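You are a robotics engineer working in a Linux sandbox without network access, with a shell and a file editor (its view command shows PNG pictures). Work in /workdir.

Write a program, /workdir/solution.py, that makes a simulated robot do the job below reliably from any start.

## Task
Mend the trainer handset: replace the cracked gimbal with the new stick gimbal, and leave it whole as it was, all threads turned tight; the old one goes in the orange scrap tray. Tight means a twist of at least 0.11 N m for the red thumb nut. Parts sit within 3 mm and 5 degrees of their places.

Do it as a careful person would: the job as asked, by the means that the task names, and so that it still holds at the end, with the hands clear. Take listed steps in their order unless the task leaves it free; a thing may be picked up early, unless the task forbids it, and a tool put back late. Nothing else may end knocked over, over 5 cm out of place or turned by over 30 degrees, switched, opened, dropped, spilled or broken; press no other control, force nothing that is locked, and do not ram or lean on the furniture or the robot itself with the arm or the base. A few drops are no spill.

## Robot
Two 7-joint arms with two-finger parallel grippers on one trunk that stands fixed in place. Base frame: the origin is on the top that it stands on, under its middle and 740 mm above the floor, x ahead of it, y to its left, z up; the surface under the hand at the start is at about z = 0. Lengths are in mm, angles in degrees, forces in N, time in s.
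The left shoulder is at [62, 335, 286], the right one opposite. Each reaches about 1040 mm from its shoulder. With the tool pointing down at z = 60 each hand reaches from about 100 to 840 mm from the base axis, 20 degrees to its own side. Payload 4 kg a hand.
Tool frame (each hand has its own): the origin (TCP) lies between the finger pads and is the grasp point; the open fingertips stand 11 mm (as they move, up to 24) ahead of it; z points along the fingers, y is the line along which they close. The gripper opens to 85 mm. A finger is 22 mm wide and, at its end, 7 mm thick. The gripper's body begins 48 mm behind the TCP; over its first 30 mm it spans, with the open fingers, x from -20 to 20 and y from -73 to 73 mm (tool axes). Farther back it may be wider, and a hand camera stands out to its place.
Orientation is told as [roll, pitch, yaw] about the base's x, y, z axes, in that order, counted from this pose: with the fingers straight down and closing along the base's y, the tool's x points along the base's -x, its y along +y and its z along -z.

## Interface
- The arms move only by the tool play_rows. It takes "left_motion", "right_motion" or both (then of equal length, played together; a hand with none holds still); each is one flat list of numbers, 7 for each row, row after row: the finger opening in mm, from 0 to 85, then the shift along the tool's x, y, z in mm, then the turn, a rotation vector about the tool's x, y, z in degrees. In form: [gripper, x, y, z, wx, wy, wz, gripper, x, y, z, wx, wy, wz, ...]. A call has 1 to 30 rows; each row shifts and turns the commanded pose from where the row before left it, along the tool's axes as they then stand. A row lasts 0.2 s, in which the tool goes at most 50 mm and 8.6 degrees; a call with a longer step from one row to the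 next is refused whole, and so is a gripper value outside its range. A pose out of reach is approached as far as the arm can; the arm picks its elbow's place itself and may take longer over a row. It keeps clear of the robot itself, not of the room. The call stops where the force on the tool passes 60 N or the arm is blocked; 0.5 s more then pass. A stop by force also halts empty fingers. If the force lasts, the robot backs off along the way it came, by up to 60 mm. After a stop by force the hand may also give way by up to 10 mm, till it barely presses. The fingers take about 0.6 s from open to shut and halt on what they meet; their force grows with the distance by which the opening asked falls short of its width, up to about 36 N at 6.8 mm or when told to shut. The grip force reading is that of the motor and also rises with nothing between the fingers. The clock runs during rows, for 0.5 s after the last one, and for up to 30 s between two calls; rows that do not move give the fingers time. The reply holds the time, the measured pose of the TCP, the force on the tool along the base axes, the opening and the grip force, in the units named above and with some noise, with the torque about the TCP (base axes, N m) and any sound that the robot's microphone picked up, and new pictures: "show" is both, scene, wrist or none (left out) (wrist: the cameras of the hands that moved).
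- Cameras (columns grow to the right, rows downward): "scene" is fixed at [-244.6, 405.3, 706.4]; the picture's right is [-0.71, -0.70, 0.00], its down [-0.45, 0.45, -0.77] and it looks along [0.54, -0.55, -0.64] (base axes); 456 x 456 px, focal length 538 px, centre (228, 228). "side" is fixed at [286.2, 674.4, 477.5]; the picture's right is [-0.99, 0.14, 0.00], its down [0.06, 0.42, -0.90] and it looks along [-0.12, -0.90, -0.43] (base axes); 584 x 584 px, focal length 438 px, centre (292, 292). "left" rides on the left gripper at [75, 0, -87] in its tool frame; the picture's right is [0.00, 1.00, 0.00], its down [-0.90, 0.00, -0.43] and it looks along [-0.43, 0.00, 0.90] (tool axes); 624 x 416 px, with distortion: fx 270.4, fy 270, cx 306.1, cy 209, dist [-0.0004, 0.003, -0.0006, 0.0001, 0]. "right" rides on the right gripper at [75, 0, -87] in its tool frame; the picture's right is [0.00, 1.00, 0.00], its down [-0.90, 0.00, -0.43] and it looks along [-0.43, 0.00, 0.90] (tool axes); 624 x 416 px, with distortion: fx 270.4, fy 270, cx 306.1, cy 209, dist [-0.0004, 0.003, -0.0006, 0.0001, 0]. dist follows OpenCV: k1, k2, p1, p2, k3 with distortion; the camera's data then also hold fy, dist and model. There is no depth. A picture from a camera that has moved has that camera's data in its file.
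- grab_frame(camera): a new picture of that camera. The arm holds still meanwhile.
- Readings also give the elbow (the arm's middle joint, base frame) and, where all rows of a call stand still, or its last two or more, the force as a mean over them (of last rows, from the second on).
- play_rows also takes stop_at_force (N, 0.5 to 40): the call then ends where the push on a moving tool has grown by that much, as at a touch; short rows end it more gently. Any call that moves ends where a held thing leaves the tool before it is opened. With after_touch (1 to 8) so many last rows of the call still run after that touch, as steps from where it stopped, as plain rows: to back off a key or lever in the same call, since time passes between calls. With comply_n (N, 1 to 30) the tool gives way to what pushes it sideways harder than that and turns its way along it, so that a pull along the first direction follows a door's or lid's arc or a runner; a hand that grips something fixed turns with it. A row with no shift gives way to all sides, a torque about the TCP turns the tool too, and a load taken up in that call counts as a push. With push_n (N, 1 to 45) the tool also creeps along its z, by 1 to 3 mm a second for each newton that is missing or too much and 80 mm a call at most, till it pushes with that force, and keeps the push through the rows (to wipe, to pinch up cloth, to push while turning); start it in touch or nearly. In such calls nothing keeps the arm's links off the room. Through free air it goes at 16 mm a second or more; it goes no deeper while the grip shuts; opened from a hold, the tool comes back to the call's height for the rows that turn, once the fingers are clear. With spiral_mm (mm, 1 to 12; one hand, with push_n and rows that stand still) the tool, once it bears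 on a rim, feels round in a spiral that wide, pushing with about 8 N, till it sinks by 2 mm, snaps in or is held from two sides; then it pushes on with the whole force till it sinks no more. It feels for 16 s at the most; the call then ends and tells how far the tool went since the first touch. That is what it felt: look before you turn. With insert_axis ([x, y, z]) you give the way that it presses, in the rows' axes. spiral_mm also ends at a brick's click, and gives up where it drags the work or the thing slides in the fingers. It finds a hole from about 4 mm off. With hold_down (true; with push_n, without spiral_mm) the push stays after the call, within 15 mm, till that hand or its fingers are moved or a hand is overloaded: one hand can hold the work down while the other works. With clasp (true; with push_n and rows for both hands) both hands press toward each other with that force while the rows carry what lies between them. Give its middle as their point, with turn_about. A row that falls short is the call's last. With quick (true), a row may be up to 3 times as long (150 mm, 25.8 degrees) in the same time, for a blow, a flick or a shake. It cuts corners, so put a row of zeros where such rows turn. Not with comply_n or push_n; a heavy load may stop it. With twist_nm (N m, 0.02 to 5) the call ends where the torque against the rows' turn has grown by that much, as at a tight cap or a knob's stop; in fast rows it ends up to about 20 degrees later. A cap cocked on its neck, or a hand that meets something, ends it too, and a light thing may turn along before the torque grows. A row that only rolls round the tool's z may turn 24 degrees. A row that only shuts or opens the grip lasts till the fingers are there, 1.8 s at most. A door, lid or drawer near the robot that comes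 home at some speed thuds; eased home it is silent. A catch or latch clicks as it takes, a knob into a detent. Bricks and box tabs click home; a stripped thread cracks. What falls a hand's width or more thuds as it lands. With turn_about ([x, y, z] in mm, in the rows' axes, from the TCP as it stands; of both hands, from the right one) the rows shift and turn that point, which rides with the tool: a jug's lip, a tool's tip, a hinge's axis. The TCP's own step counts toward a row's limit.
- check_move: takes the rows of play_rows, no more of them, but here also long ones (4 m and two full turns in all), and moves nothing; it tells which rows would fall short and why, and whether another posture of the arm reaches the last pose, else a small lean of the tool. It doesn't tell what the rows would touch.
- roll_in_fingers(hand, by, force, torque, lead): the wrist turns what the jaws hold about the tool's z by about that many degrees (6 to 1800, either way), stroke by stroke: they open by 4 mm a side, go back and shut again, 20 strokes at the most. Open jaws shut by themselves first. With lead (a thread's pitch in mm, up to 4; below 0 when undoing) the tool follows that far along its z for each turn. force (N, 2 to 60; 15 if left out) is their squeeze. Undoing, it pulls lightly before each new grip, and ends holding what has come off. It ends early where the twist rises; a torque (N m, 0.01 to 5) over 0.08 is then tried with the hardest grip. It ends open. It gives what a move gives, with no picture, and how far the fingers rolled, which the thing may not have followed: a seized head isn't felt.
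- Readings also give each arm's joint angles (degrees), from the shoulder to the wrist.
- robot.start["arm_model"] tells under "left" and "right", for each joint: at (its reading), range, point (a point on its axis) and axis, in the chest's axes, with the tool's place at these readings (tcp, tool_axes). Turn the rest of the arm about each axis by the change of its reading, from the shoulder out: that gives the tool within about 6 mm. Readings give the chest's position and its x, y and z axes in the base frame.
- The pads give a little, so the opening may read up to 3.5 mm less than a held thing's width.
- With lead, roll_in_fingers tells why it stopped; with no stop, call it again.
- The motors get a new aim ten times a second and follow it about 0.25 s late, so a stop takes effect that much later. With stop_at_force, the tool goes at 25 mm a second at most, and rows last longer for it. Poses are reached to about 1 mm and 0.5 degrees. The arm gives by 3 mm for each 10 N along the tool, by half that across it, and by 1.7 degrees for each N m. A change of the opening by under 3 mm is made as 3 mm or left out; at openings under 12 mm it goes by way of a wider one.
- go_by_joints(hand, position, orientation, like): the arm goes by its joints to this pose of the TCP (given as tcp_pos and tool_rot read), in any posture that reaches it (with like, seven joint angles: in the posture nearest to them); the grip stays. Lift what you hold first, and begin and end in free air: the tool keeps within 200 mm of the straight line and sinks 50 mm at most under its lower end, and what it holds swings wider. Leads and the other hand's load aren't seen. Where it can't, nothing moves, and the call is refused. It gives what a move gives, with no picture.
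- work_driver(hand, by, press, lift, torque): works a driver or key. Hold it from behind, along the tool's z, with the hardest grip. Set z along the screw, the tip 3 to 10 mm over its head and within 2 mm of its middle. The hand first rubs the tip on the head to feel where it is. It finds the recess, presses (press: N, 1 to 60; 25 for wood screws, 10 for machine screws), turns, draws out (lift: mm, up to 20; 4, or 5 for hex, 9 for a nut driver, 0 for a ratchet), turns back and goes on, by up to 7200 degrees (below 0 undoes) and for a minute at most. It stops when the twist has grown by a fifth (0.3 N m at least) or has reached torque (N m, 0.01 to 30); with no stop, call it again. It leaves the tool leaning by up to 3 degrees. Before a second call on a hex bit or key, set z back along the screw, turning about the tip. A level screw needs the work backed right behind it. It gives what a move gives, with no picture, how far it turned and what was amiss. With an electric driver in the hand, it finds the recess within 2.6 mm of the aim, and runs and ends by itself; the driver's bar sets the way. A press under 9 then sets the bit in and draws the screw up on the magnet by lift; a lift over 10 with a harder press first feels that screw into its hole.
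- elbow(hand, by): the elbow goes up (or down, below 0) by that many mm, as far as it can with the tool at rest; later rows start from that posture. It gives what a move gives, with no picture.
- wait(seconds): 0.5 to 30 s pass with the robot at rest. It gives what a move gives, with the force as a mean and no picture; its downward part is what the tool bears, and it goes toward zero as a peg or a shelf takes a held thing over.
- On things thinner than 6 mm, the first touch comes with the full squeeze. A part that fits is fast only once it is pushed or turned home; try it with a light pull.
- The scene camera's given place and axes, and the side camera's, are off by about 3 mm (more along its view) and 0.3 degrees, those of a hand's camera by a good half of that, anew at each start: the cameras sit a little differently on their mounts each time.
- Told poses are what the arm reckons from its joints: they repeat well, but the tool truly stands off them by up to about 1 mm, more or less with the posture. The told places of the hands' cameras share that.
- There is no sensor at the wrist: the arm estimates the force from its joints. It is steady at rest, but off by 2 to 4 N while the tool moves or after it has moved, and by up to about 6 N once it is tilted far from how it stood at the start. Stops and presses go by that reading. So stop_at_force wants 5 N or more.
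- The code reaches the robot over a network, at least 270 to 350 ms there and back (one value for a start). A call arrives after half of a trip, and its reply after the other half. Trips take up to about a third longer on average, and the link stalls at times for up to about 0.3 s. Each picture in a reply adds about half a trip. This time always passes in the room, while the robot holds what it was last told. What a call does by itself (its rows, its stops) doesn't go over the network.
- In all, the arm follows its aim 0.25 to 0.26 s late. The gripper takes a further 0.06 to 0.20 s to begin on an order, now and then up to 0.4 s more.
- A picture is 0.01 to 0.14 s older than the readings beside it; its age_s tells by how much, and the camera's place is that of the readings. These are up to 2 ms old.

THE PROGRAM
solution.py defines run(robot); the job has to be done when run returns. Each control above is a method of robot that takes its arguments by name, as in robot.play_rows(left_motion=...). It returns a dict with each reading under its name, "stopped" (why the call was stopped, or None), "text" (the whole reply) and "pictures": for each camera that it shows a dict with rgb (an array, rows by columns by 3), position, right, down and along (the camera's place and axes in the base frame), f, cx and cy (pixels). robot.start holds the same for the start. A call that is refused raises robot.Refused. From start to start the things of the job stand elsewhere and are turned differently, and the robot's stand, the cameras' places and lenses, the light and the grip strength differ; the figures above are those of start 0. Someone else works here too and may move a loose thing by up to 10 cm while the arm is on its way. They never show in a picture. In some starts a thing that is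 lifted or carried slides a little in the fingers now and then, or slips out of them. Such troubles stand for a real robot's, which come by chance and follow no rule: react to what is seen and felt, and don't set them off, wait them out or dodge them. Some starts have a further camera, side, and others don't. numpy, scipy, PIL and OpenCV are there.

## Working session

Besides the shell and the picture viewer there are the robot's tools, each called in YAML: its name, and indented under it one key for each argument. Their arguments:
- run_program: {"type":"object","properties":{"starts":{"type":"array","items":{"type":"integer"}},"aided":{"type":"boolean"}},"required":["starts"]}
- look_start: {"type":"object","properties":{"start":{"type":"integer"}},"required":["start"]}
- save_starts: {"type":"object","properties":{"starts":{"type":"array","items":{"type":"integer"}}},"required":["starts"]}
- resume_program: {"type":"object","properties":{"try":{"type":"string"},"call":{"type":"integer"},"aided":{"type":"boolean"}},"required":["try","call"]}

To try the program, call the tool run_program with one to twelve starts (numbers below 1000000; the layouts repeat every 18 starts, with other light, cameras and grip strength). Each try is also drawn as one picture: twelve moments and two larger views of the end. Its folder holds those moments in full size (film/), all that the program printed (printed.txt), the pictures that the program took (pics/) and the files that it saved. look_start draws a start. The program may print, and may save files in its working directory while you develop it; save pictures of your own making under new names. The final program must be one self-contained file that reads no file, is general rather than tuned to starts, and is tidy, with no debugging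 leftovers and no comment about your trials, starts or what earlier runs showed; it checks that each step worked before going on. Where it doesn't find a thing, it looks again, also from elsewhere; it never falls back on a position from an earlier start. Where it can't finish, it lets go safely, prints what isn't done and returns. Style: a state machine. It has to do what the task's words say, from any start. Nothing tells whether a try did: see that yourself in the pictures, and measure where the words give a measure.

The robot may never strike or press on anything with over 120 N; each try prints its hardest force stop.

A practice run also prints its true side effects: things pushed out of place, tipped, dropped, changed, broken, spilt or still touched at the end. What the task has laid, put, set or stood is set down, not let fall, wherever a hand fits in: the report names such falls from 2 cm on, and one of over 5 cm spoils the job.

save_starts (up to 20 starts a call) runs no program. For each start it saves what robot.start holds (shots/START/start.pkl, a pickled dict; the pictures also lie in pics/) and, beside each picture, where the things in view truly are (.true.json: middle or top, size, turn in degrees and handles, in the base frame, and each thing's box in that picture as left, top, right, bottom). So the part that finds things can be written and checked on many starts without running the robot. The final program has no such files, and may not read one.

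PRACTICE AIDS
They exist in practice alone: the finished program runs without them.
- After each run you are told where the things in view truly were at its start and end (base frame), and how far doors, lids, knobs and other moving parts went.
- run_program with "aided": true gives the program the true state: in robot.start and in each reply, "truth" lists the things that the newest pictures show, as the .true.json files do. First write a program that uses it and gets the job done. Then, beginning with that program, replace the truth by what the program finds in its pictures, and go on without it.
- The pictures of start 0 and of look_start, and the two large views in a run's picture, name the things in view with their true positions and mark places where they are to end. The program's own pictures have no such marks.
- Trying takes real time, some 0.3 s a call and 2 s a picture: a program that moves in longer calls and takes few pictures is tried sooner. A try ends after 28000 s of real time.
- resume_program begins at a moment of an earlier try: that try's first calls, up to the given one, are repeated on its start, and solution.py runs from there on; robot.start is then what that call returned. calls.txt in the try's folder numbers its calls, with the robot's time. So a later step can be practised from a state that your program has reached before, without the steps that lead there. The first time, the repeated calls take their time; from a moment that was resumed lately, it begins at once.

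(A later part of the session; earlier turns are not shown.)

```bash
cd /workdir && cat src/30_arm* src/40_plan*
```

```text
# ---------------------------------------------------------------- arms
# A hand's pose has its z axis up when the fingers point down. The camera
# rides on its -x side, and the fingers close along y.

HOVER = 150.0        # TCP height for moves among the parts
HIGH = 370.0         # TCP height for moves over everything on the table
MAX_TWIST = 160.0    # of the last joint, either way
MIN_REACH = 247.0    # from shoulder to wrist, with the elbow nearly folded
ROLL_STEP = 12.0     # degrees a row at which the last joint keeps up
STOWED = (-3.0, 50.0, 100.0)   # shoulder, elbow and wrist angle of an idle arm

# Balls (x, y, z, radius) that fill the hand, its half-open fingertips, and the mast as capsules.
HAND_BALLS = np.array([
    (0, 30, 0, 18), (0, -30, 0, 18), (0, 45, 55, 28), (0, -45, 55, 28), (0, 0, 105, 42), (42, 0, 105, 26),
    (-80, 0, 98, 22), (-58, 28, 152, 22), (-58, -28, 152, 22), (0, 0, 170, 48), (0, 0, 240, 48), (0, 0, 310, 52)], float)
FINGERTIPS = [(0, -20, -15), (0, 20, -15)]
MAST = [((0, 0, 0), (0, 0, 40), 52), ((-90, 0, 95), (60, 0, 95), 30), ((0, 0, 100), (-170, 0, 800), 25),
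        ((-150, 0, 800), (-150, 0, 900), 70)]


def fingertip(opening):
    """How far the fingertips stand ahead of the TCP."""
    return float(np.interp(opening, [0, 12, 22, 35, 48, 60, 85], [24.4, 24.7, 24.5, 23.3, 21.6, 19.2, 11.3]))


def gap_to(balls, capsules):
    gap = np.inf
    for a, b, radius in capsules:
        a, span = np.asarray(a, float), np.subtract(b, a)
        share = np.clip((balls[:, :3] - a) @ span / (span @ span), 0, 1)
        distance = np.linalg.norm(balls[:, :3] - a - share[:, None] * span, axis=1)
        gap = min(gap, np.min(distance - balls[:, 3]) - radius)
    return gap


class Arm:
    """One arm: its geometry, its latest readings and its moves."""

    def __init__(self, robot, hand, readings):
        self.robot, self.hand, self.readings = robot, hand, readings
        self.side = 1 if hand == "left" else -1
        model = robot.start["arm_model"][hand]
        chest = Pose(robot.start["chest position"], np.transpose(robot.start["chest axes"]))
        self.zero, self.pivots = np.array(model["at"]), chest.at(model["point"])
        self.axes = np.array(model["axis"]) @ chest.R.T
        self.axes /= np.linalg.norm(self.axes, axis=1, keepdims=True)
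        self.at_zero = chest @ Pose(model["tcp"], np.transpose(model["tool_axes"]) @ TOOL_DOWN)
        self.shoulder = np.array([*self.pivots[0, :2], self.pivots[1, 2]])
        chain = [self.pivots[1], self.pivots[3], self.pivots[5], self.at_zero.p]
        self.upper, self.fore, self.wrist_back = np.linalg.norm(np.diff(chain, axis=0), axis=1)
        self.home = self.pose
        self.aim = self.pose    # the commanded pose, from which rows count
        self.stow_joints = np.array([-self.side * self.azimuth(self.home), STOWED[0], 0, STOWED[1], 0, STOWED[2], 0])
        self.stowed = False
        self.grip = float(np.clip(self.opening, 0, 85))
        self.mount = None

    # readings

    @property
    def pose(self):
        turn = Rotation.from_euler("xyz", self.readings[self.hand + "_tool_rot"], degrees=True)
        return Pose(self.readings[self.hand + "_tcp_pos"], turn.as_matrix())

    @property
    def opening(self):
        return self.readings[self.hand + "_grip_width"]

    @property
    def joints(self):
        return np.array(self.readings[self.hand + "_joint angles"])

    def note(self, reply):
        self.readings.update(reply)
        return reply

    def look(self):
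        reply = self.note(self.robot.grab_frame(camera=self.hand))
        return View(reply["pictures"][self.hand], self.opening, self.mount)

    # geometry

    def forward(self, joints):
        """The hand's pose, and where the shoulder, elbow and wrist are."""
        frame, pivots = Pose(np.zeros(3), np.eye(3)), []
        for pivot, turn in zip(self.pivots, rotation(self.axes * (joints - self.zero)[:, None])):
            pivots.append(frame.at(pivot))
            frame = frame @ Pose(pivot - turn @ pivot, turn)
        return frame @ self.at_zero, pivots[1::2]

    def wrist(self, pose):
        return pose.p + self.wrist_back * pose.R[:, 2]

    def azimuth(self, pose):
        return heading(self.wrist(pose) - self.shoulder)

    def twist(self, pose):
        """The hand's yaw against the arm; zero with the camera on the far side."""
        return wrap(pose.yaw - self.azimuth(pose) - 180)

    def facing(self, point, twist=0.0):
        """The hand straight down at a point, with this twist."""
        return Pose.level(*point, heading(np.subtract(point, self.shoulder)) + 180 + twist)

    def perch(self, azimuth, radius=330.0, twist=0.0):
        """The hand straight down, high over everything on the table."""
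        return self.facing(Pose.level(*self.shoulder[:2], HIGH, azimuth).at([radius, 0, 0]), twist)

    def elbow(self, pose, swivel=0.0):
        """The elbow for this pose, swung that far from its highest; None out of reach."""
        line = self.wrist(pose) - self.shoulder
        length = np.linalg.norm(line)
        if not MIN_REACH < length < self.upper + self.fore - 12 or flat(line) < 120:
            return None
        line /= length
        along = (self.upper ** 2 - self.fore ** 2 + length ** 2) / (2 * length)
        lift = rotation(swivel * line) @ (UP - line * line[2])
        return self.shoulder + along * line + math.sqrt(self.upper ** 2 - along ** 2) * lift / np.linalg.norm(lift)

    def posture(self, pose):
        """Joint angles for a pose, with the elbow at its highest."""
        def errors(joints):
            reached = self.forward(joints)[0]
            return np.r_[reached.p - pose.p, 4 * turn_of(reached.R @ pose.R.T), joints[2]]
        guess = [-self.side * self.azimuth(pose), 35, 0, 100, 0, 45, -self.side * self.twist(pose)]
        return least_squares(errors, guess).x

    def stowed_capsules(self):
        hand, (shoulder, elbow, wrist) = self.forward(self.stow_joints)
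        return [(self.shoulder * [1, 1, 0], shoulder, 52), (shoulder, elbow, 52), (elbow, wrist, 48),
                (wrist, hand.p, 75)]

    # moves

    def play(self, poses, **options):
        """Move through these poses, one a row; tells why it stopped, if it did."""
        for first in range(0, len(poses), 30):
            motion = []
            for pose in poses[first:first + 30]:
                step = self.aim.inverse() @ pose
                shift, turn = np.round([step.p, turn_of(step.R)], 1)    # rows are read to a tenth
                self.aim = self.aim @ Pose(shift, rotation(turn))
                motion += [self.grip, *(TOOL_DOWN @ shift).tolist(), *(TOOL_DOWN @ turn).tolist()]
            stopped = self.note(self.robot.play_rows(**{self.hand + "_motion": motion}, **options))["stopped"]
            error = self.aim.inverse() @ self.pose
            if stopped or "push_n" in options or np.linalg.norm(error.p) > 3 or np.linalg.norm(turn_of(error.R)) > 2:
                self.aim = self.pose
            if stopped:
                return stopped
        return None

    def line_to(self, goal, step, start=None, bend=0.0):
        """Poses along a line, turning the way that keeps the last joint in range.

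        With bend 1 the line becomes an arc round the arm's base.
        """
        start = start or self.aim
        turn = self.twist(goal) - self.twist(start) + wrap(self.azimuth(goal) - self.azimuth(start))
        turn = wrap(turn) if abs(wrap(turn)) < 30 else turn
        lean = turn_of(start.turned(turn).R.T @ goal.R)
        first, last = (complex(*(pose.p - self.shoulder)[:2]) for pose in (start, goal))
        rows = math.ceil(max(np.linalg.norm(goal.p - start.p) / step, math.hypot(turn, *lean) / 7, 1))
        poses = []
        for share in np.arange(1, rows + 1) / rows:
            bulge = bend * (first * (last / first) ** share - first - share * (last - first))
            poses.append(Pose(start.p + share * (goal.p - start.p) + [bulge.real, bulge.imag, 0],
                              start.turned(share * turn).R @ rotation(share * lean)))
        return poses

    def glide(self, *way, step=30.0, **options):
        """Move by straight lines through these poses; nothing may be in the way."""
        poses = [pose for start, goal in zip((self.aim, *way), way) for pose in self.line_to(goal, step, start)]
        stopped = self.play(poses, **options)
        if stopped:
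            raise Setback(f"the {self.hand} hand was stopped: {stopped}")
        if np.linalg.norm(self.pose.p - way[-1].p) > 6:
            raise Setback(f"the {self.hand} hand fell short")

    def creep(self, goal):
        """Glide slowly, ready to stop at a touch."""
        self.glide(goal, step=5.0, stop_at_force=12)

    def feel(self, goal, step, force):
        """Go toward the goal until the hand meets something; tells whether it did."""
        return bool(self.play(self.line_to(goal, step), stop_at_force=force))

    def roll(self, angle, climb=0.0, step=ROLL_STEP, **options):
        """Turn about the vertical; tells how far it got, and why it stopped."""
        start, rows = self.aim, math.ceil(abs(angle) / step)
        stopped = self.play([start.turned(share * angle).shifted(share * climb * UP)
                             for share in np.arange(1, rows + 1) / rows], **options)
        return self.twist(self.pose) - self.twist(start), stopped

        self.grip = float(opening)
        self.note(self.robot.play_rows(**{self.hand + "_motion": [self.grip] + [0.0] * 6}))

    def rise(self, height):
        if self.aim.p[2] < height - 5:
            self.glide(self.aim.at_height(height))

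    def swing(self, joints):
        """Go to a posture by the joints."""
        goal = self.forward(joints)[0]
        position = np.round(goal.p, 1)
        angles = np.round(Rotation.from_matrix(goal.R).as_euler("xyz", degrees=True), 1)
        try:
            reply = self.note(self.robot.go_by_joints(
                hand=self.hand, position=position.tolist(), orientation=angles.tolist(), like=joints.tolist()))
        except self.robot.Refused as refusal:
            raise Setback(f"the {self.hand} arm has no way there: {refusal}")
        self.aim, self.stowed = Pose(position, Rotation.from_euler("xyz", angles, degrees=True).as_matrix()), False
        if reply["stopped"]:
            self.aim = self.pose
            raise Setback(f"the {self.hand} arm was stopped: {reply['stopped']}")


# ---------------------------------------------------------------- planning

class Table:
    """A map of where the table is known to have nothing tall on it."""

    CELL = 5.0
    XS, YS = np.arange(-500, 1000, CELL), np.arange(-1100, 1100, CELL)
    TALLEST = 280.0

    def __init__(self, views, discs, hands):
        """Grow the smooth surface outward from discs (x, y, radius) that stand on it."""
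        low = np.zeros((len(self.XS), len(self.YS)), np.uint8)
        for x, y, radius in discs:
            cv2.circle(low, self.cell([x, y])[::-1], int(radius / self.CELL), 1, -1)
        seeds = cv2.dilate(low, np.ones((7, 7))) > low
        for view in views:
            low |= self.bare_cells(view, seeds)
        low = cv2.morphologyEx(low, cv2.MORPH_CLOSE, cv2.getStructuringElement(cv2.MORPH_ELLIPSE, (7, 7)))
        _, labels = cv2.connectedComponents(1 - low, connectivity=4)
        low |= np.bincount(labels.ravel())[labels] < 300
        self.room = self.signed_distance(low)
        corners = np.vstack([cv2.findNonZero(low)[:, 0], [self.cell(hand)[::-1] for hand in hands]])
        indoors = cv2.fillConvexPoly(np.zeros_like(low), cv2.convexHull(corners.astype(np.int32)), 1)
        self.indoors = self.signed_distance(indoors)

    def bare_cells(self, view, seeds):
        logs = np.log(cv2.GaussianBlur(view.image[..., :3], (0, 0), 0.8) + 12)
        slope = np.hypot(cv2.Sobel(logs, -1, 1, 0), cv2.Sobel(logs, -1, 0, 1)).max(axis=2) / 8
        smooth = cv2.erode((slope < 0.02).astype(np.uint8), np.ones((2, 2))) & view.clear
        x, y = np.meshgrid(self.XS, self.YS, indexing="ij")
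        pixels = view.project(np.stack([x, y, 0 * x], axis=-1)).astype(np.float32)
        cells = cv2.remap(smooth, pixels, None, cv2.INTER_NEAREST)
        cells &= np.hypot(x - view.camera.p[0], y - view.camera.p[1]) < 1.5 * view.camera.p[2]
        cells = cv2.morphologyEx(cells, cv2.MORPH_OPEN, cv2.getStructuringElement(cv2.MORPH_ELLIPSE, (9, 9)))
        _, labels = cv2.connectedComponents(cells, connectivity=4)
        touching = np.bincount(labels[seeds], minlength=labels.max() + 1)
        large = np.bincount(labels.ravel()) > 1200
        brightness = np.bincount(labels.ravel(), view.sample(pixels)[0][..., GREY].ravel()) / np.bincount(labels.ravel())
        kept = np.flatnonzero((touching > 20) & large)
        kept = kept[kept > 0]
        kept = kept[brightness[kept] > 0.7 * brightness[kept].max(initial=0)]
        return np.isin(labels, kept).astype(np.uint8)

    def signed_distance(self, region):
        inside, outside = (cv2.distanceTransform(mask, cv2.DIST_L2, 5) for mask in (region, 1 - region))
        return (inside - outside) * self.CELL

    def cell(self, point):
        return int(round((point[0] - self.XS[0]) / self.CELL)), int(round((point[1] - self.YS[0]) / self.CELL))

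    def read(self, layer, points):
        points = np.asarray(points, float)
        i = np.clip(np.round((points[..., 0] - self.XS[0]) / self.CELL).astype(int), 0, len(self.XS) - 1)
        j = np.clip(np.round((points[..., 1] - self.YS[0]) / self.CELL).astype(int), 0, len(self.YS) - 1)
        return layer[i, j]

    def clearance(self, balls):
        """How far balls stay from unknown ground, which is taken to rise steeply."""
        beside = self.read(self.room, balls) + balls[:, 2] / 3
        return np.min(np.maximum(beside, balls[:, 2] - self.TALLEST) - balls[:, 3])


ELBOW_SHARE = 0.3    # of a roll of the hand, which the arm makes by swinging its elbow
LEANS = (0, 10, -10, 20, -20, 30, -30, 36, -36)
HEADROOM = 14.0      # under a part that is being carried
Plan = collections.namedtuple("Plan", "cost arm hold goal")
Stroke = collections.namedtuple("Stroke", "middle half")


def hand_balls(pose):
    return np.column_stack([pose.at(HAND_BALLS[:, :3]), HAND_BALLS[:, 3]])


def link_balls(shoulder, elbow, wrist):
    return np.array([[*(elbow + share * (end - elbow)), 48] for end in (wrist, shoulder) for share in (0, 0.33, 0.66)])


class Planner:
    """Chooses arms, grasps, ways and resting places."""

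    def __init__(self, arms, parts):
        self.arms, self.parts = arms, parts
        self.obstacles = {arm: MAST + other.stowed_capsules() for arm, other in zip(arms, arms[::-1])}
        self.columns = {arm: [(arm.shoulder * [1, 1, 0], arm.shoulder, 50)] for arm in arms}
        self.feet = [(0, 0, 90)] + [(*arm.shoulder[:2], 65) for arm in arms]
        self.table = None

    def map_table(self, views):
        discs = self.feet + [(*part.pose.p[:2], part.radius + 10) for part in self.loose()]
        self.table = Table(views, discs, [arm.home.p for arm in self.arms])

    def loose(self, but=None):
        """The parts that stand on the table itself."""
        return [part for part in self.parts if part.place and not part.seat and part is not but]

    # poses

    def gaps(self, arm, pose, swivel=0.0, load=None):
        """Clearances from the robot and the parts, from the room, and of the elbow from the walls.

        A load is a part and the hold on it.
        """
        elbows = [arm.elbow(pose, angle) for angle in {swivel, -swivel}]
        wrist, hand = arm.wrist(pose), hand_balls(pose)
        if elbows[0] is None or abs(arm.twist(pose)) > MAX_TWIST or (wrist - elbows[0]) @ pose.R[:, 2] > 0.38 * arm.fore:
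            return -np.inf, 0, 0
        gaps = []
        for part in self.loose(load and load[0]):
            extent = part.extent()
            if np.max(COMPASS @ pose.p[:2] - extent) > 0 and not (load and load[0].fallen and load[0].gap(part) < -10):
                beside = np.max(hand[:, :2] @ COMPASS.T - extent, axis=1)
                gaps.append(np.min(np.maximum(beside, hand[:, 2] - part.pose.p[2] - part.top - 12) - hand[:, 3]) + 10)
        if load:
            points = (pose @ load[1].inverse()).at(load[0].hull)
            hand = np.vstack([hand, np.column_stack([points, np.full(len(points), 2.0)])])
        links = [link_balls(arm.shoulder, elbow, wrist) for elbow in elbows]
        gaps += [gap_to(np.vstack([hand, *links]), self.obstacles[arm]), gap_to(hand, self.columns[arm])]
        return min(gaps), self.table.clearance(hand), self.table.read(self.table.indoors, elbows).min() - 50

    def strain(self, arm, pose, swivel=0.0, load=None):
        """How awkward a hand's pose is; infinite where it can't be taken."""
        near, room, walls = self.gaps(arm, pose, swivel, load)
        if near < 4:
            return np.inf
        reach = np.linalg.norm(arm.wrist(pose) - arm.shoulder)
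        return (max(0, 30 - near) + max(0, 15 - room) + max(0, 10 - walls) + 0.05 * abs(arm.twist(pose))
                + 0.3 * max(0, 285 - reach, reach - 690) + pose.tilt)

    def visit(self, arm, pose, swivel=0.0, load=None):
        """The strain of coming down to a pose from above."""
        strain = self.strain(arm, pose, swivel, load)
        return strain if strain == np.inf else max(strain, self.strain(arm, pose.at_height(HOVER), swivel))

    def stroke(self, arm, point):
        """The twists between which the hand can roll the farthest at a point."""
        twists = np.arange(-150, 151, 10)
        gaps = [self.gaps(arm, arm.facing(point, twist)) for twist in twists]
        free = np.array([near > 8 and room > 0 for near, room, _ in gaps])
        for half in range(140, 30, -10):
            middles = [t for t in sorted(twists, key=abs) if abs(t) + half <= 150 and free[abs(twists - t) <= half].all()]
            if middles:
                near, _, walls = self.gaps(arm, arm.facing(point, middles[0]), ELBOW_SHARE * half)
                if near > 8 and walls > 0:
                    return Stroke(float(middles[0]), float(half))
        return None

    def viewpoints(self, arm, point, height):
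        """Poses from which a hand sees a point from several sides."""
        middle, half = self.stroke(arm, [*point[:2], height - 25]) or Stroke(0, 40)
        poses = [arm.facing([*point[:2], height + rise], middle + share * half)
                 for share, rise in ((-1, 25), (-0.35, -25), (0.35, 25), (1, -25))]
        return [pose for pose in poses if self.strain(arm, pose) < np.inf]

    def open_holds(self, part):
        """The holds on a part that keep the fingers away from what stands up near it."""
        posts = [(other.pose.at([x, y, 0]), other.pose.at([x, y, top - radius]), radius)
                 for other in self.parts if other is not part for x, y, radius, top in other.posts]
        holds = part.holds(LEANS[:5])
        room = [gap_to(np.column_stack([(part.pose @ hold).at(FINGERTIPS), [9, 9]]), posts) for hold in holds]
        return [hold for hold, gap in zip(holds, room) if gap > min(6, max(room) - 4)]

    # ways

    def way_clear(self, arm, first, last):
        """Whether an arm stays clear of things as it goes straight between two sets of joint angles."""
        gaps = []
        for share in np.linspace(0, 1, 14):
            pose, pivots = arm.forward(first + share * (last - first))
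            hand = hand_balls(pose)
            gaps.append([self.table.clearance(hand), pose.p[2] - HOVER + 45,
                         self.table.read(self.table.indoors, pose.p) - 70,
                         gap_to(np.vstack([hand, link_balls(*pivots)]), self.obstacles[arm])])
        return np.all(np.min(gaps, axis=0) >= np.minimum(15, np.minimum(gaps[0], gaps[-1]) - 5))

    def way(self, arm, joints):
        """The postures through which an empty hand gets to these joint angles."""
        ends = [arm.forward(angles)[0] for angles in (arm.joints, joints)]
        up, over = (arm.posture(arm.perch(arm.azimuth(end), twist=arm.twist(ends[1]))) for end in ends)
        ways = [joints], [up, joints], [over, joints], [up, over, joints]
        return next((way for way in ways if all(self.way_clear(arm, *leg) for leg in zip([arm.joints] + way, way))),
                    ways[-1])

    def route(self, arm, part, hold, source, goal):
        """The cost and the hand's poses of the best way to carry a part, low over what lies between."""
        others = [other for other in self.parts if other.place and part not in (other, other.seat)]
        options = []
        for bend in (0, 0.5, 1, -0.5):
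            track = [source] + [pose @ hold.inverse() for pose in arm.line_to(goal @ hold, 20, source @ hold, bend)]
            floors = [max([0.0] + [other.pose.p[2] + other.top for other in others if part.gap(other, pose) < 15])
                      for pose in track]
            way = [part.resting_at(pose, floor + HEADROOM) @ hold
                   for pose, floor in zip(track, maximum_filter1d(floors, 3))]
            strain = max(self.strain(arm, pose, load=(part, hold)) for pose in way[::2])
            options.append((strain + 4 * abs(bend) + 0.03 * sum(floors), way))
        return min(options, key=lambda option: option[0])

    def plan(self, part, source, holds, goals, arms):
        """The easiest way to take a part from its source, by one of the holds, to one of goals(arm, hold)."""
        picks = [(self.visit(arm, source @ hold, load=(part, hold)), arm, hold) for arm in arms for hold in holds]
        plans = []
        for arm in arms:
            for strain, _, hold in sorted((pick for pick in picks if pick[1] is arm), key=lambda pick: pick[0])[:6]:
                for extra, goal in goals(arm, hold) if strain < np.inf else ():
                    change = abs(arm.twist(goal @ hold) - arm.twist(source @ hold))
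                    cost = self.visit(arm, goal @ hold, ELBOW_SHARE * change, (part, hold))
                    plans.append(Plan(strain + extra + cost + 0.15 * change + 25 * arm.stowed, arm, hold, goal))
        plans = sorted((plan for plan in plans if plan.cost < np.inf), key=lambda plan: plan.cost)
        routed = [plan._replace(cost=plan.cost + self.route(plan.arm, part, plan.hold, source, plan.goal)[0])
                  for plan in plans[:8]]
        return min((plan for plan in routed if plan.cost < np.inf), key=lambda plan: plan.cost, default=None)

    # places

    def free_spots(self, part, near, arm, reserved=(), count=20):
        """Places (with a cost) within an arm's reach to bring a part to from near: spread out, best first."""
        spots = np.stack(np.meshgrid(self.table.XS[::3], self.table.YS[::3], indexing="ij"), axis=-1).reshape(-1, 2)
        reach = np.hypot(*(spots - arm.shoulder[:2]).T)
        spots, reach = (values[(262 < reach) & (reach < 690)] for values in (spots, reach))
        distance = np.hypot(*(spots - near[:2]).T)
        tracks = np.linspace(near[:2], spots, 16) @ COMPASS.T
        room, over_things = self.table.read(self.table.room, spots), 0
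        for x, y, radius in [*self.feet, *reserved]:
            room = np.minimum(room, np.hypot(*(spots - [x, y]).T) - radius)
        for other in self.loose(part):
            beside = np.max(tracks - other.extent(), axis=2)
            room = np.minimum(room, beside[-1] - 15)
            over_things += distance * np.mean(beside < 0.8 * part.radius, axis=0)
        wanted = max(part.radius + 25, 75)
        cost = (0.1 * distance + 0.12 * over_things + np.maximum(0, wanted - room)
                + 0.5 * np.maximum(0, np.maximum(300 - reach, reach - 620)))
        cost[room < wanted - 27] = np.inf
        found = []
        while len(found) < count and cost.min() < np.inf:
            found.append((cost.min(), spots[cost.argmin()]))
            cost[np.hypot(*(spots - found[-1][1]).T) < 45] = np.inf
        return found

    def resting(self, part, source, spots):
        """Goals that stand the part on these spots with little twist on the way."""
        def goals(arm, hold):
            for (cost, spot), twist in itertools.product(spots, (0, -45, 45)):
                sweep = heading(spot - arm.shoulder[:2]) - heading(source.p - arm.shoulder)
                yield cost, part.on_table(*spot, source.yaw + sweep + twist)
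        return goals

    def fits_in(self, part, pose):
        """Whether a part would stand free at this pose."""
        feet = min(np.max(COMPASS @ [x, y] - part.extent(pose)) - radius for x, y, radius in self.feet)
        gaps = [part.gap(other, pose) for other in self.loose(part)]
        return min(feet + 15, *gaps, *self.table.read(self.table.room, pose.at(part.hull))) > 15

    def lookouts(self, near):
        """Poses high over the table to look from, the nearest to a point first."""
        options = [(arm, arm.perch(azimuth, radius)) for arm in self.arms
                   for azimuth in range(-120, 121, 30) for radius in (290, 440)]
        options = [(arm, pose) for arm, pose in options
                   if self.table.read(self.table.indoors, pose.p) > 130 and self.strain(arm, pose) < 30]
        chosen = []
        for arm, pose in sorted(options, key=lambda option: flat(option[1].at([60, 0, 0]) - near)):
            if all(flat(pose.p - other.p) > 170 for _, other in chosen):
                chosen.append((arm, pose))
        return chosen
```

```bash
cd /workdir && cat src/50_worker*
```

```text
# ---------------------------------------------------------------- handling

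SURE = 0.7           # share of a part's edges in view that must be found
LIKELY = 0.5         # the same, where the part is expected and is seen nowhere else
STANDOFF = 22.0      # of the hand over a grasp, for the last look
NUDGES = [(0, 0)] + [tuple(step) for radius, count in ((1.0, 6), (2.0, 10)) for step in circle(0, 0, radius, count)[0]]

# What is in the fingers, and how it looked in the hand's frame when it was gripped.
Load = collections.namedtuple("Load", "part arm hold looks")


def moved(before, after):
    return flat(after.p - before.p) > 15 or abs(wrap(after.yaw - before.yaw)) > 12


class Worker:
    """Finds, grips, carries and sets down parts."""

    def __init__(self, robot, parts):
        readings = dict(robot.start)
        self.arms = [Arm(robot, hand, readings) for hand in ("left", "right")]
        self.planner = Planner(self.arms, parts)
        self.overviews = []
        self.load = None
        self.missing = None

    # empty hands

    def swing(self, arm, joints):
        arm.rise(HOVER)
        for posture in self.planner.way(arm, joints):
            arm.swing(posture)

    def stow(self, arm):
        if not arm.stowed:
            self.swing(arm, arm.stow_joints)
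            arm.stowed = True

    def travel(self, arm, pose):
        """Bring an empty hand to a pose above the parts, with the other arm out of the way."""
        for other in self.arms:
            if other is not arm:
                self.stow(other)
        self.swing(arm, arm.posture(pose))

    # looking

    def look_round(self):
        """Look over the table with each hand, from near where it is and from high up."""
        middle = np.mean([point for arm in self.arms for point in (arm.shoulder, arm.home.p)], axis=0)
        for arm in self.arms:
            arm.rise(HIGH - 50)
        for arm in self.arms:
            inward = middle - arm.home.p
            point = arm.home.p + inward * min(1.0, 90 / flat(inward))
            for joints in (arm.posture(arm.facing([*point[:2], HIGH])), arm.stow_joints):
                arm.swing(joints)
                self.overviews.append(arm.look())
            arm.stowed = True
        self.planner.map_table(self.overviews)

    def more_overviews(self, near):
        """Go from one lookout to the next, and give the view from each."""
        for arm, pose in self.planner.lookouts(near):
            self.travel(arm, pose)
            self.overviews.append(arm.look())
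            self.planner.map_table(self.overviews)
            yield self.overviews[-1]

    def look_about(self, arm, point, height=HOVER):
        """Views of a point from several sides."""
        views = []
        for pose in self.planner.viewpoints(arm, point, height):
            self.travel(arm, pose)
            views.append(arm.look())
        return views

    def spot(self, part, views, near=None, within=600.0):
        """Search these views for a part that stands on the table; tells whether it is there."""
        attitudes = [part.on_table(0, 0, yaw) for yaw in part.shape.yaws(part.pose.yaw if part.place else 0.0)]
        finds = [found for view in views
                 for found in search([view], part.shape, view.camera.p if near is None else near, within, attitudes)]
        known = part.place is not None and part.shape.period == 360
        for found in sorted(finds, key=lambda f: 0.05 * (known and abs(wrap(f.pose.yaw - part.pose.yaw)) > 90) - f.score):
            free = all(part.gap(other, found.pose) > -10 for other in self.planner.loose(part))
            on_table = self.planner.table.read(self.planner.table.room, found.pose.p) > -part.radius - 40
            if found.score > SURE and free and on_table:
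                part.put(found.pose)
                return True
        return False

    def seek(self, part):
        near = part.pose.p if part.place else np.array([300.0, 0, 0])
        if not any(self.spot(part, [view]) for view in self.more_overviews(near)):
            raise Setback(f"the {part.name} is nowhere to be seen")

    def confirm(self, part, view):
        """Measure where a part is, or the part that it sits on; it has to be about where it was."""
        part = part.seat or part
        expected = part.pose
        found = fit([view], part.shape, expected)
        if found.score > SURE or not self.spot(part, [view], expected.p, 140.0):
            if found.score < LIKELY:
                self.missing = part
                raise Setback(f"the {part.name} is not where it was")
            part.put(found.pose)
        if moved(expected, part.pose):
            part.strayed = part.pose @ expected.inverse() @ part.strayed
            raise Setback(f"the {part.name} has moved")

    def look_past_load(self):
        """A view of what lies beyond the load, once it is seen that the load has not slid."""
        part, arm, hold, looks = self.load
        view = arm.look()
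        found = fit([view], part.shape, arm.pose @ looks, IN_HAND)
        points = part.shape.points
        slide = np.linalg.norm(view.project(found.pose.at(points)) - view.project((arm.pose @ looks).at(points)), axis=1)
        if found.score < 0.4 or np.mean(slide) > 4:
            raise Setback(f"the {part.name} has slid in the fingers")
        pose = arm.pose @ hold.inverse()
        view.hide(pose.at(part.hull), *map(pose.at, part.windows))
        return view

    # gripping and carrying

    def approach(self, arm, part, hold):
        """Bring the open fingers down round a part, with two looks on the way."""
        self.travel(arm, (part.pose @ hold).at_height(HOVER))
        arm.set_grip(part.grasp.opening)
        for _ in range(2):
            self.confirm(part, arm.look())
            arm.creep(part.pose.nudged([0, 0, STANDOFF, 0, 0, 0]) @ hold)
        arm.creep(part.pose @ hold)

    def grip(self, arm, part):
        arm.set_grip(0)
        if not self.feels(arm, part):
            raise Setback(f"the fingers missed the {part.name}")

    def feels(self, arm, part):
        return -5 < arm.opening - part.grasp.width < 3

    def take(self, arm, part, hold):
        """Note that a gripped part is now the load, and how it looks in the fingers."""
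        looks = fit([arm.look()], part.shape, arm.pose @ hold.inverse(), IN_HAND).pose
        self.load = Load(part, arm, hold, arm.pose.inverse() @ looks)
        part.put(part.pose)

    def pick_up(self, part, plan):
        self.approach(plan.arm, part, plan.hold)
        self.grip(plan.arm, part)
        self.take(plan.arm, part, plan.hold)

    def load_pose(self):
        return self.load.arm.pose @ self.load.hold.inverse()

    def carry(self, goal):
        """Lift the load clear and bring it over a goal."""
        part, arm, hold, _ = self.load
        way = self.planner.route(arm, part, hold, arm.aim @ hold.inverse(), goal)[1]
        arm.glide(way[0], step=6.0)
        arm.glide(*way[1:], step=25.0)
        if not self.feels(arm, part):
            raise Setback(f"the {part.name} is no longer in the fingers")

    def lower(self, goal):
        """Let the load down until it stands; tells how far above the goal that is."""
        _, arm, hold, _ = self.load
        height = np.inf
        for _ in range(4):
            arm.feel((goal @ hold).shifted(-5 * UP), 1.5, 6)
            height, before = self.load_pose().p[2] - goal.p[2], height
            if not self.feels(arm, self.load.part):
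                raise Setback(f"the {self.load.part.name} is no longer in the fingers")
            if height < 1.2 or height > before - 0.8:
                break
        return height

    def release(self, place, seat=None):
        part, arm, _, _ = self.load
        arm.set_grip(part.grasp.opening)
        self.load = None
        part.put(place, seat)
        arm.glide(arm.aim.shifted(STANDOFF * UP), step=6.0)
        arm.rise(HOVER)

    def set_down(self, goal):
        """Stand the load on the table, and see where it is."""
        part, arm, _, _ = self.load
        self.carry(goal)
        if self.lower(goal) > 10:
            raise Setback(f"something is in the way of the {part.name}")
        self.release(goal)
        self.confirm(part, arm.look())

    def park(self, near, reserved=()):
        """Stand the load on a free spot."""
        part, arm, hold, _ = self.load
        source = self.load_pose()
        spots = self.planner.free_spots(part, near, arm, reserved)
        plan = self.planner.plan(part, source, [hold], self.planner.resting(part, source, spots), [arm])
        if not plan:
            raise Setback(f"there is no room for the {part.name}")
        self.set_down(plan.goal)

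    def bring_over(self, seat, place, height):
        """Bring the load to a height above its place on another part, with two looks on the way."""
        _, arm, hold, _ = self.load
        self.carry(seat.pose @ place)
        for _ in range(2):
            self.confirm(seat, self.look_past_load())
            arm.creep((seat.pose @ place @ hold).shifted(height * UP))

    def insert(self, seat, place, depth):
        """Lower the load into a close fit of this depth, feeling round where it bears on the rim."""
        part, arm, hold, _ = self.load
        self.bring_over(seat, place, depth + 4)
        for x, y in NUDGES:
            goal = (seat.pose @ place).shifted([x, y, 0])
            if x or y:
                arm.creep((goal @ hold).shifted((depth + 4) * UP))
            if self.lower(goal) < 3.5:
                return
            arm.glide(arm.aim.at_height((goal @ hold).p[2] + depth + 4), step=4.0)
        raise Setback(f"the {part.name} does not go in")

    def fetch(self, part, holds, goals, arms, stager):
        """Take a part up, ready for one of its goals; where no grasp suits both ends, it is first put elsewhere."""
        planner = self.planner
        plan = planner.plan(part, part.pose, part.usable(holds), goals, arms)
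        if not plan or plan.cost > 135:
            spots = []
            for cost, spot in planner.free_spots(part, part.pose.p, stager):
                onward = planner.plan(part, part.on_table(*spot, 0), holds, goals, arms)
                spots += [(cost + onward.cost, spot)] if onward else []
            leg = planner.plan(part, part.pose, part.usable(part.holds(LEANS)),
                               planner.resting(part, part.pose, spots), self.arms)
            if leg and (not plan or leg.cost < plan.cost):
                self.pick_up(part, leg)
                self.set_down(leg.goal)
                plan = planner.plan(part, part.pose, holds, goals, arms)
        if not plan:
            raise Setback(f"no arm can move the {part.name}")
        self.pick_up(part, plan)
        return plan

    # after a setback

    def free_hands(self):
        """Set down what is held, and draw the hands back."""
        if self.load:
            part, arm, _, _ = self.load
            arm.set_grip(0)
            if self.feels(arm, part):
                self.park(arm.pose.p)
            else:
                part.put(part.on_table(*self.load_pose().p[:2], self.load_pose().yaw))
                self.load, part.fallen = None, True
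        for arm in self.arms:
            if arm.pose.p[2] < HOVER - 5:
                arm.set_grip(max(arm.grip, min(85.0, arm.opening + 12)))
                arm.rise(HOVER)

    def find_fallen(self, part):
        """Look closely, from several sides, for a part that has fallen; tells whether it is there."""
        near = part.pose.p
        arm = min(self.arms, key=lambda arm: (len(self.planner.viewpoints(arm, near, HOVER + 50)) < 2, arm.stowed))
        views = self.look_about(arm, near, HOVER + 50)
        twins = [other.pose.p for other in self.planner.parts if type(other) is type(part) and other is not part]
        for found in search(views, part.shape, near, 110.0, part.ways_to_lie(), IN_SPACE, count=8) if views else ():
            if found.score > 0.6 and all(np.linalg.norm(found.pose.p - twin) > 12 for twin in twins):
                part.put(found.pose)
                return True
        return False

    def may_stay(self, part):
        """Whether a fallen part can be left where it lies."""
        return part.stands_on_table() and all(part.gap(other) > 20 for other in self.planner.loose(part))

    def retrieve(self, part):
        """Find a part that has fallen, and have it stand free on the table."""
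        planner = self.planner
        if not self.find_fallen(part):
            self.seek(part)
        if not self.may_stay(part):
            def goals(arm, hold):
                return planner.resting(part, part.pose, spots[arm])(arm, hold)

            spots = {arm: planner.free_spots(part, part.pose.p, arm) for arm in self.arms}
            plan = planner.plan(part, part.pose, planner.open_holds(part), goals, self.arms)
            if plan:
                self.pick_up(part, plan)
                self.set_down(plan.goal)
            elif not part.stands_on_table():
                raise Setback(f"no arm can reach the {part.name} where it lies")
        part.fallen = False
        arm = min(self.arms, key=lambda arm: arm.stowed)
        self.missing = None if part.seat or self.spot(part, [arm.look()], part.pose.p, 60.0) else part

    def recover(self):
        self.free_hands()
        for part in self.planner.parts:
            if part.fallen:
                self.retrieve(part)
        if self.missing:
            self.seek(self.missing)
            self.missing = None

    def let_go(self):
        """Put down what is held where it is, and leave it."""
        if self.load:
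            part = self.load.part
            self.lower(part.on_table(*self.load_pose().p[:2], self.load_pose().yaw))
            self.release(self.load_pose())
        self.free_hands()
```

```bash
cd /workdir && cat src/60_job*
```

```text
# ---------------------------------------------------------------- the job

class State(enum.Enum):
    SURVEY = "find the handset, the new gimbal and the scrap tray"
    MAKE_ROOM = "bring the handset within easy reach"
    INSPECT = "find the cracked gimbal"
    UNDO_NUTS = "take the thumb nuts off"
    LIFT_PLATE = "take the faceplate off"
    SCRAP_OLD = "put the cracked gimbal in the scrap tray"
    FIT_NEW = "fit the new gimbal"
    FIT_PLATE = "put the faceplate back"
    DO_UP_NUTS = "put the thumb nuts back and tighten them"
    PUT_BACK = "leave the handset where it was"
    CHECK = "check the work"
    DONE = "done"


AT_HANDSET = list(State)[2:9]
TRIES = 12           # for each state
EASY = 70.0          # workload under which the handset stays where it is
STOP_TWIST = 0.14    # N m at which a stroke is broken off for a look
THREAD_ENDS = 150.0  # degrees at either end of a thread, where a nut is turned by small steps
SMALL_STEP = 11.0


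class Job(Worker):
    """The state machine: each state does one step, checks it and names the next."""

    def __init__(self, robot):
        self.old, self.good, self.new = gimbals = [Gimbal(f"{kind} gimbal") for kind in ("cracked", "sound", "new")]
        self.plate, self.tray = Plate("faceplate"), Tray("scrap tray")
        self.handset = Handset("handset", self.plate, gimbals)
        self.nuts, self.studs = [Nut("thumb nut"), Nut("thumb nut")], [stud(-1), stud(1)]
        super().__init__(robot, [self.handset, self.plate, self.tray, *gimbals, *self.nuts])
        for part, place in zip((self.plate, self.old, self.good, *self.nuts), (HERE, pocket(1), pocket(-1), *self.studs)):
            part.put(place, self.handset)
        self.turns = dict.fromkeys(self.nuts, 0.0)    # degrees by which each is undone
        self.tight = set()
        self.main = None            # the arm that works on the handset
        self.cracked_side = None
        self.origin = None          # where the handset was found

    def run(self):
        state, setbacks, shaken = State.SURVEY, collections.Counter(), False
        while state is not State.DONE and setbacks[state] < TRIES:
            try:
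                if shaken:
                    self.recover()
                    state = State.MAKE_ROOM if state in AT_HANDSET and self.workload(self.main) == np.inf else state
                shaken = False
                state = getattr(self, state.name.lower())()
            except Setback as setback:
                print(f"{state.name}: {setback}")
                setbacks[state] += 1
                shaken = True
        if state is State.DONE:
            print("The handset is mended.")
        else:
            self.give_up(state)

    def give_up(self, state):
        try:
            self.let_go()
        except Setback as setback:
            print(f"While letting go: {setback}")
        steps = list(State)
        print("Not done:", "; ".join(step.value for step in steps[steps.index(state):-1]))

    # states

    def survey(self):
        if not self.planner.table:
            self.look_round()
        for part in (self.handset, self.tray, self.new):
            if not part.place and not self.spot(part, self.overviews):
                self.seek(part)
        self.planner.map_table(self.overviews)
        self.origin = self.handset.pose
        return State.MAKE_ROOM

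    def make_room(self):
        whole = any(nut.seat and self.turns[nut] < THREAD / 2 for nut in self.nuts)
        if whole and min(map(self.workload, self.arms)) > EASY:
            goal = self.easier_place()
            if goal:
                self.move_handset(goal)
        views = self.more_overviews(self.handset.pose.p)
        while True:
            costs = {arm: self.workload(arm) + self.errands(arm) for arm in self.arms}
            self.main = min(costs, key=costs.get)
            if costs[self.main] < np.inf:
                return State.INSPECT
            if not next(views, None):
                raise Setback("neither arm has the room to work on the handset")

    def inspect(self):
        views = self.calibrate_camera(self.main)
        if not self.cracked_side:
            marks = {side: np.median([damage(view, self.handset.pose @ pocket(side)) for view in views])
                     for side in (-1, 1)}
            side = max(marks, key=marks.get)
            if marks[side] < 1.5 * marks[-side] + 0.02:
                raise Setback("it is not clear which gimbal is cracked")
            self.cracked_side, self.old.place, self.good.place = side, pocket(side), pocket(-side)
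        return State.UNDO_NUTS

    def undo_nuts(self):
        for nut in self.nuts:
            if nut.seat:
                plan = self.plate_plan(self.main)
                self.tight.discard(nut)
                self.unscrew(nut)
                self.park(nut.pose.p, [(*plan.goal.p[:2], self.plate.radius)] if plan else [])
        return State.LIFT_PLATE

    def lift_plate(self):
        if self.plate.seat:
            plan = self.plate_plan(self.main)
            if not plan:
                raise Setback("there is no room for the faceplate")
            self.pick_up(self.plate, plan)
            self.set_down(plan.goal)
        return State.SCRAP_OLD

    def scrap_old(self):
        old, tray = self.old, self.tray

        def goals(arm, hold):
            return [(0, tray.pose @ Pose.level(0, 0, TRAY_FLOOR, yaw)) for yaw in range(0, 360, 45)]

        if old.seat is not tray:
            plan = self.fetch(old, old.holds(LEANS), goals, self.arms, self.main)
            place = tray.pose.inverse() @ plan.goal
            self.bring_over(tray, place, 32)
            if self.lower(tray.pose @ place) > 10:
                raise Setback("the cracked gimbal does not go down into the tray")
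            self.leave(plan.arm, tray, place, 12)
        return State.FIT_NEW

    def fit_new(self):
        new, handset = self.new, self.handset

        def goals(arm, hold):
            return [(0, handset.pose @ pocket(self.cracked_side, yaw - hold.yaw)) for yaw in (0, 180)]

        if not new.seat:
            plan = self.fetch(new, new.holds(), goals, [self.main], self.main)
            place = handset.pose.inverse() @ plan.goal
            self.insert(handset, place, POCKET_DEPTH)
            self.leave(self.main, handset, place, 2.5)
        return State.FIT_PLATE

    def fit_plate(self):
        plate, handset = self.plate, self.handset
        if not plate.seat:
            self.fetch(plate, plate.holds(), lambda *_: [(0, handset.pose)], [self.main], self.main)
            self.insert(handset, HERE, STUD_TOP - PLATE_UNDERSIDE)
            self.leave(self.main, handset, HERE, 2.5)
        return State.DO_UP_NUTS

    def do_up_nuts(self):
        for nut, place in zip(self.nuts, self.studs):
            if not nut.seat:
                self.start_nut(nut, place)
            if nut not in self.tight:
                self.tighten(nut)
                self.tight.add(nut)
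        return State.PUT_BACK

    def put_back(self):
        goal = self.handset.strayed @ self.origin
        if flat(goal.p - self.handset.pose.p) > 30 or abs(wrap(goal.yaw - self.handset.pose.yaw)) > 20:
            self.move_handset(goal)
        return State.CHECK

    def check(self):
        views = self.look_about(self.main, self.handset.pose.p, HOVER + 25)
        for part in (self.plate, *self.nuts):
            if not self.sits(part, views, 2.5):
                raise Setback(f"the {part.name} does not sit in its place")
        for arm in self.arms:
            self.stow(arm)
        return State.DONE

    # where to work

    def workload(self, arm):
        """The strain of doing all the work on the handset, where it is, with one arm."""
        planner, pose = self.planner, self.handset.pose
        lifted = pose.shifted((self.good.pose.p[2] + self.good.top + HEADROOM - PLATE_UNDERSIDE) * UP)
        cost = min(max(planner.visit(arm, pose @ hold), planner.strain(arm, lifted @ hold, load=(self.plate, hold)))
                   for hold in self.plate.holds())
        for side in (-1, 1):
            cost += min(planner.visit(arm, pose @ pocket(side) @ self.old.hold(yaw)) for yaw in (0, 180))
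            point = (pose @ stud(side) @ self.nuts[0].hold(0)).p
            stroke = cost < np.inf and planner.stroke(arm, point)
            if not stroke:
                return np.inf
            cost += planner.visit(arm, arm.facing(point, stroke.middle)) + 35 * (140 / stroke.half - 1)
        return cost

    def errands(self, arm):
        """The strain for an arm of putting the faceplate aside, and of going to the new gimbal and to the tray."""
        plan = self.plate_plan(arm)
        return (0.5 * plan.cost if plan else np.inf) + sum(
            min(25, *(self.planner.visit(arm, part.pose @ hold) for hold in self.new.holds()))
            for part in (self.new, self.tray))

    def easier_place(self):
        """A pose near the handset's own where the work on it is easier."""
        handset, found = self.handset, self.handset.pose
        least, best = min(map(self.workload, self.arms)) - 25, None
        for distance in (20, 40, 60, 85, 110, 140):
            for shift, turn in itertools.product(circle(0, 0, distance, 12)[0], (0, -25, 25)):
                pose = found.shifted([*shift, 0]).turned(turn)
                if self.planner.fits_in(handset, pose):
                    handset.put(pose)
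                    cost = min(map(self.workload, self.arms)) + 0.4 * distance + 0.5 * abs(turn)
                    least, best = min((least, best), (cost, pose), key=lambda option: option[0])
            if least < EASY:
                break
        handset.put(found)
        return best

    def move_handset(self, goal):
        handset = self.handset
        plan = self.planner.plan(handset, handset.pose, handset.holds(LEANS), lambda *_: [(0, goal)], self.arms)
        if not plan:
            raise Setback("no arm can move the handset")
        self.pick_up(handset, plan)
        self.set_down(goal)

    def plate_plan(self, arm):
        planner, plate = self.planner, self.plate
        goals = planner.resting(plate, plate.pose, planner.free_spots(plate, plate.pose.p, arm))
        return planner.plan(plate, plate.pose, plate.holds(), goals, [arm])

    # measuring

    def calibrate_camera(self, arm):
        """Look at the handset from all round, and learn from that how the hand's camera sits."""
        views = self.look_about(arm, self.handset.pose.p)
        for view in views:
            self.confirm(self.handset, view)
        arm.mount, pose = calibrate(views, self.handset.shape, self.handset.pose)
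        self.handset.put(pose)
        return views

    def sits(self, part, views, within):
        """Whether a part is seen in its place on another, with no point of it too high."""
        self.confirm(part, views[-1])
        shape = DIAL if isinstance(part, Gimbal) else part.shape
        found = fit(views, shape, part.pose, IN_SPACE if part is self.plate else (1, 1, 5, 0, 0, 0))
        return found.score > LIKELY and np.max(found.pose.at(part.hull)[:, 2] - part.pose.at(part.hull)[:, 2]) < within

    def leave(self, arm, seat, place, within):
        """Let go of the load in its place on another part, and see that it sits there."""
        part = self.load.part
        self.release(place, seat)
        if not self.sits(part, [arm.look()], within):
            part.put(part.pose)
            part.fallen = True
            raise Setback(f"the {part.name} does not sit in its place")

    def may_stay(self, part):
        place = self.tray.pose.inverse() @ part.pose
        if part is self.old and np.abs(place.p[:2]).max() < 45 and place.p[2] < TRAY_FLOOR + 8:
            part.put(place, self.tray)
        return bool(part.seat) or super().may_stay(part)

    # the thumb nuts

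    def nut_stroke(self, nut, pose):
        stroke = self.planner.stroke(self.main, (pose @ nut.hold(0)).p)
        if not stroke:
            raise Setback("there is no room to turn a thumb nut")
        return stroke

    def at_nut(self, nut, twist):
        return self.main.facing((nut.pose @ nut.hold(0)).p, twist)

    def regrip(self, nut, twist):
        """Take a new grip, at this twist, on a nut that is on its stud."""
        arm = self.main
        if np.linalg.norm(self.at_nut(nut, 0).p - arm.pose.p) > 8:
            self.approach(arm, nut, nut.pose.inverse() @ self.at_nut(nut, self.nut_stroke(nut, nut.pose).middle))
        else:
            arm.set_grip(nut.grasp.opening)
            self.confirm(nut, arm.look())
        there = self.at_nut(nut, arm.twist(arm.aim))
        if flat(there.p - arm.aim.p) > 2.5 or abs(there.p[2] - arm.aim.p[2]) > 1 or arm.aim.tilt > 0.5:
            arm.creep(there)
        if abs(twist - arm.twist(arm.aim)) > 1:
            arm.roll(twist - arm.twist(arm.aim))
        self.grip(arm, nut)

    def count_turn(self, nut, angle):
        self.turns[nut] += angle
        nut.place = nut.place.at_height(PLATE_TOP + np.clip(self.turns[nut], 0, THREAD) * PITCH / 360)

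    def turned_along(self, nut, angle):
        """Look how far the handset went along as a nut was turned by this angle."""
        view, before = self.main.look(), self.handset.pose
        for turn in np.arange(0, min(abs(angle), 40) + 12, 4) * np.sign(angle):
            found = fit([view], CLOSED_BODY, nut.pose.turned(turn) @ nut.place.inverse())
            if found.score > SURE:
                self.handset.put(found.pose)
                return wrap(found.pose.yaw - before.yaw) * np.sign(angle)
        raise Setback("the handset is not where it was")

    def drive(self, nut, until):
        """Turn a nut, stroke by stroke, until it is undone by so many degrees.

        Ends early, and tells so, where the nut binds: then the whole handset turns along,
        or the nut's corners force the jaws apart.
        """
        arm, way = self.main, np.sign(until - self.turns[nut])
        middle, half = self.nut_stroke(nut, nut.pose)
        room = 0
        while way * (until - self.turns[nut]) > 1:
            if room < SMALL_STEP / 2:
                self.regrip(nut, middle - way * half)
                room, narrowest = 2 * half, arm.opening
            to_end = THREAD - self.turns[nut] if way > 0 else self.turns[nut]
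            angle = way * min(room, max(to_end - THREAD_ENDS, SMALL_STEP))
            climb = way * np.clip(to_end, 0, abs(angle)) * PITCH / 360
            turned, stopped = arm.roll(angle, climb, **({"twist_nm": STOP_TWIST} if abs(angle) > 20 else {}))
            self.count_turn(nut, turned)
            room, narrowest = room - max(abs(turned), 3), min(narrowest, arm.opening)
            if not self.feels(arm, nut):
                room = 0
            elif stopped or to_end < THREAD_ENDS + SMALL_STEP:
                if self.turned_along(nut, angle) > 3 or arm.opening > narrowest + 0.8:
                    return True
        return False

    def unscrew(self, nut):
        """Turn a nut off its thread, and end with it in the fingers."""
        arm = self.main
        for _ in range(6):
            bound = self.drive(nut, max(THREAD + THREAD_ENDS, self.turns[nut]) + 90)
            if bound and self.turns[nut] < THREAD / 2:
                self.count_turn(nut, arm.roll(25, push_n=20)[0])
                continue
            gripped, hold = arm.aim, nut.hold(arm.aim.yaw - nut.pose.yaw)
            arm.glide(gripped.shifted(7 * UP), step=2.0)
            plate = fit([arm.look()], CLOSED_BODY, self.handset.pose, IN_SPACE)
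            if self.feels(arm, nut) and plate.score > SURE and plate.pose.at(nut.place.p * [1, 1, 0])[2] < 2.5:
                self.take(arm, nut, hold)
                return
            arm.set_grip(0 if self.feels(arm, nut) else nut.grasp.opening)
            arm.glide(gripped, step=2.0)
        raise Setback("a thumb nut does not come off")

    def start_nut(self, nut, place):
        """Set a nut on its stud and catch the thread."""
        arm, handset = self.main, self.handset
        place = place.at_height(THREAD_TOP)
        stroke = self.nut_stroke(nut, handset.pose @ place)
        hand = arm.facing((handset.pose @ place @ nut.hold(0)).p, stroke.middle)
        plan = self.fetch(nut, nut.holds(), lambda _, hold: [(0, hand @ hold.inverse())], [arm], arm)
        place = handset.pose.inverse() @ plan.goal
        self.insert(handset, place, STUD_TOP - THREAD_TOP)
        self.load, self.turns[nut] = None, THREAD
        nut.put(place, handset)
        self.count_turn(nut, arm.roll(-min(stroke.half, 40), push_n=4)[0])

    def tighten(self, nut):
        """Run a nut down until it has bound twice; binding takes about twice the twist asked."""
        arm = self.main
        for _ in range(2):
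            if not self.drive(nut, min(self.turns[nut], 0) - THREAD / 2) or self.turns[nut] > THREAD / 3:
                raise Setback("a thumb nut does not come down")
        arm.set_grip(nut.grasp.opening)
        nut.place = nut.place.at_height(PLATE_TOP)
        arm.creep(arm.aim.shifted(STANDOFF * UP))
        if not self.sits(nut, [arm.look()], 2.5):
            raise Setback("a thumb nut does not sit on the faceplate")


def run(robot):
    Job(robot).run()
```

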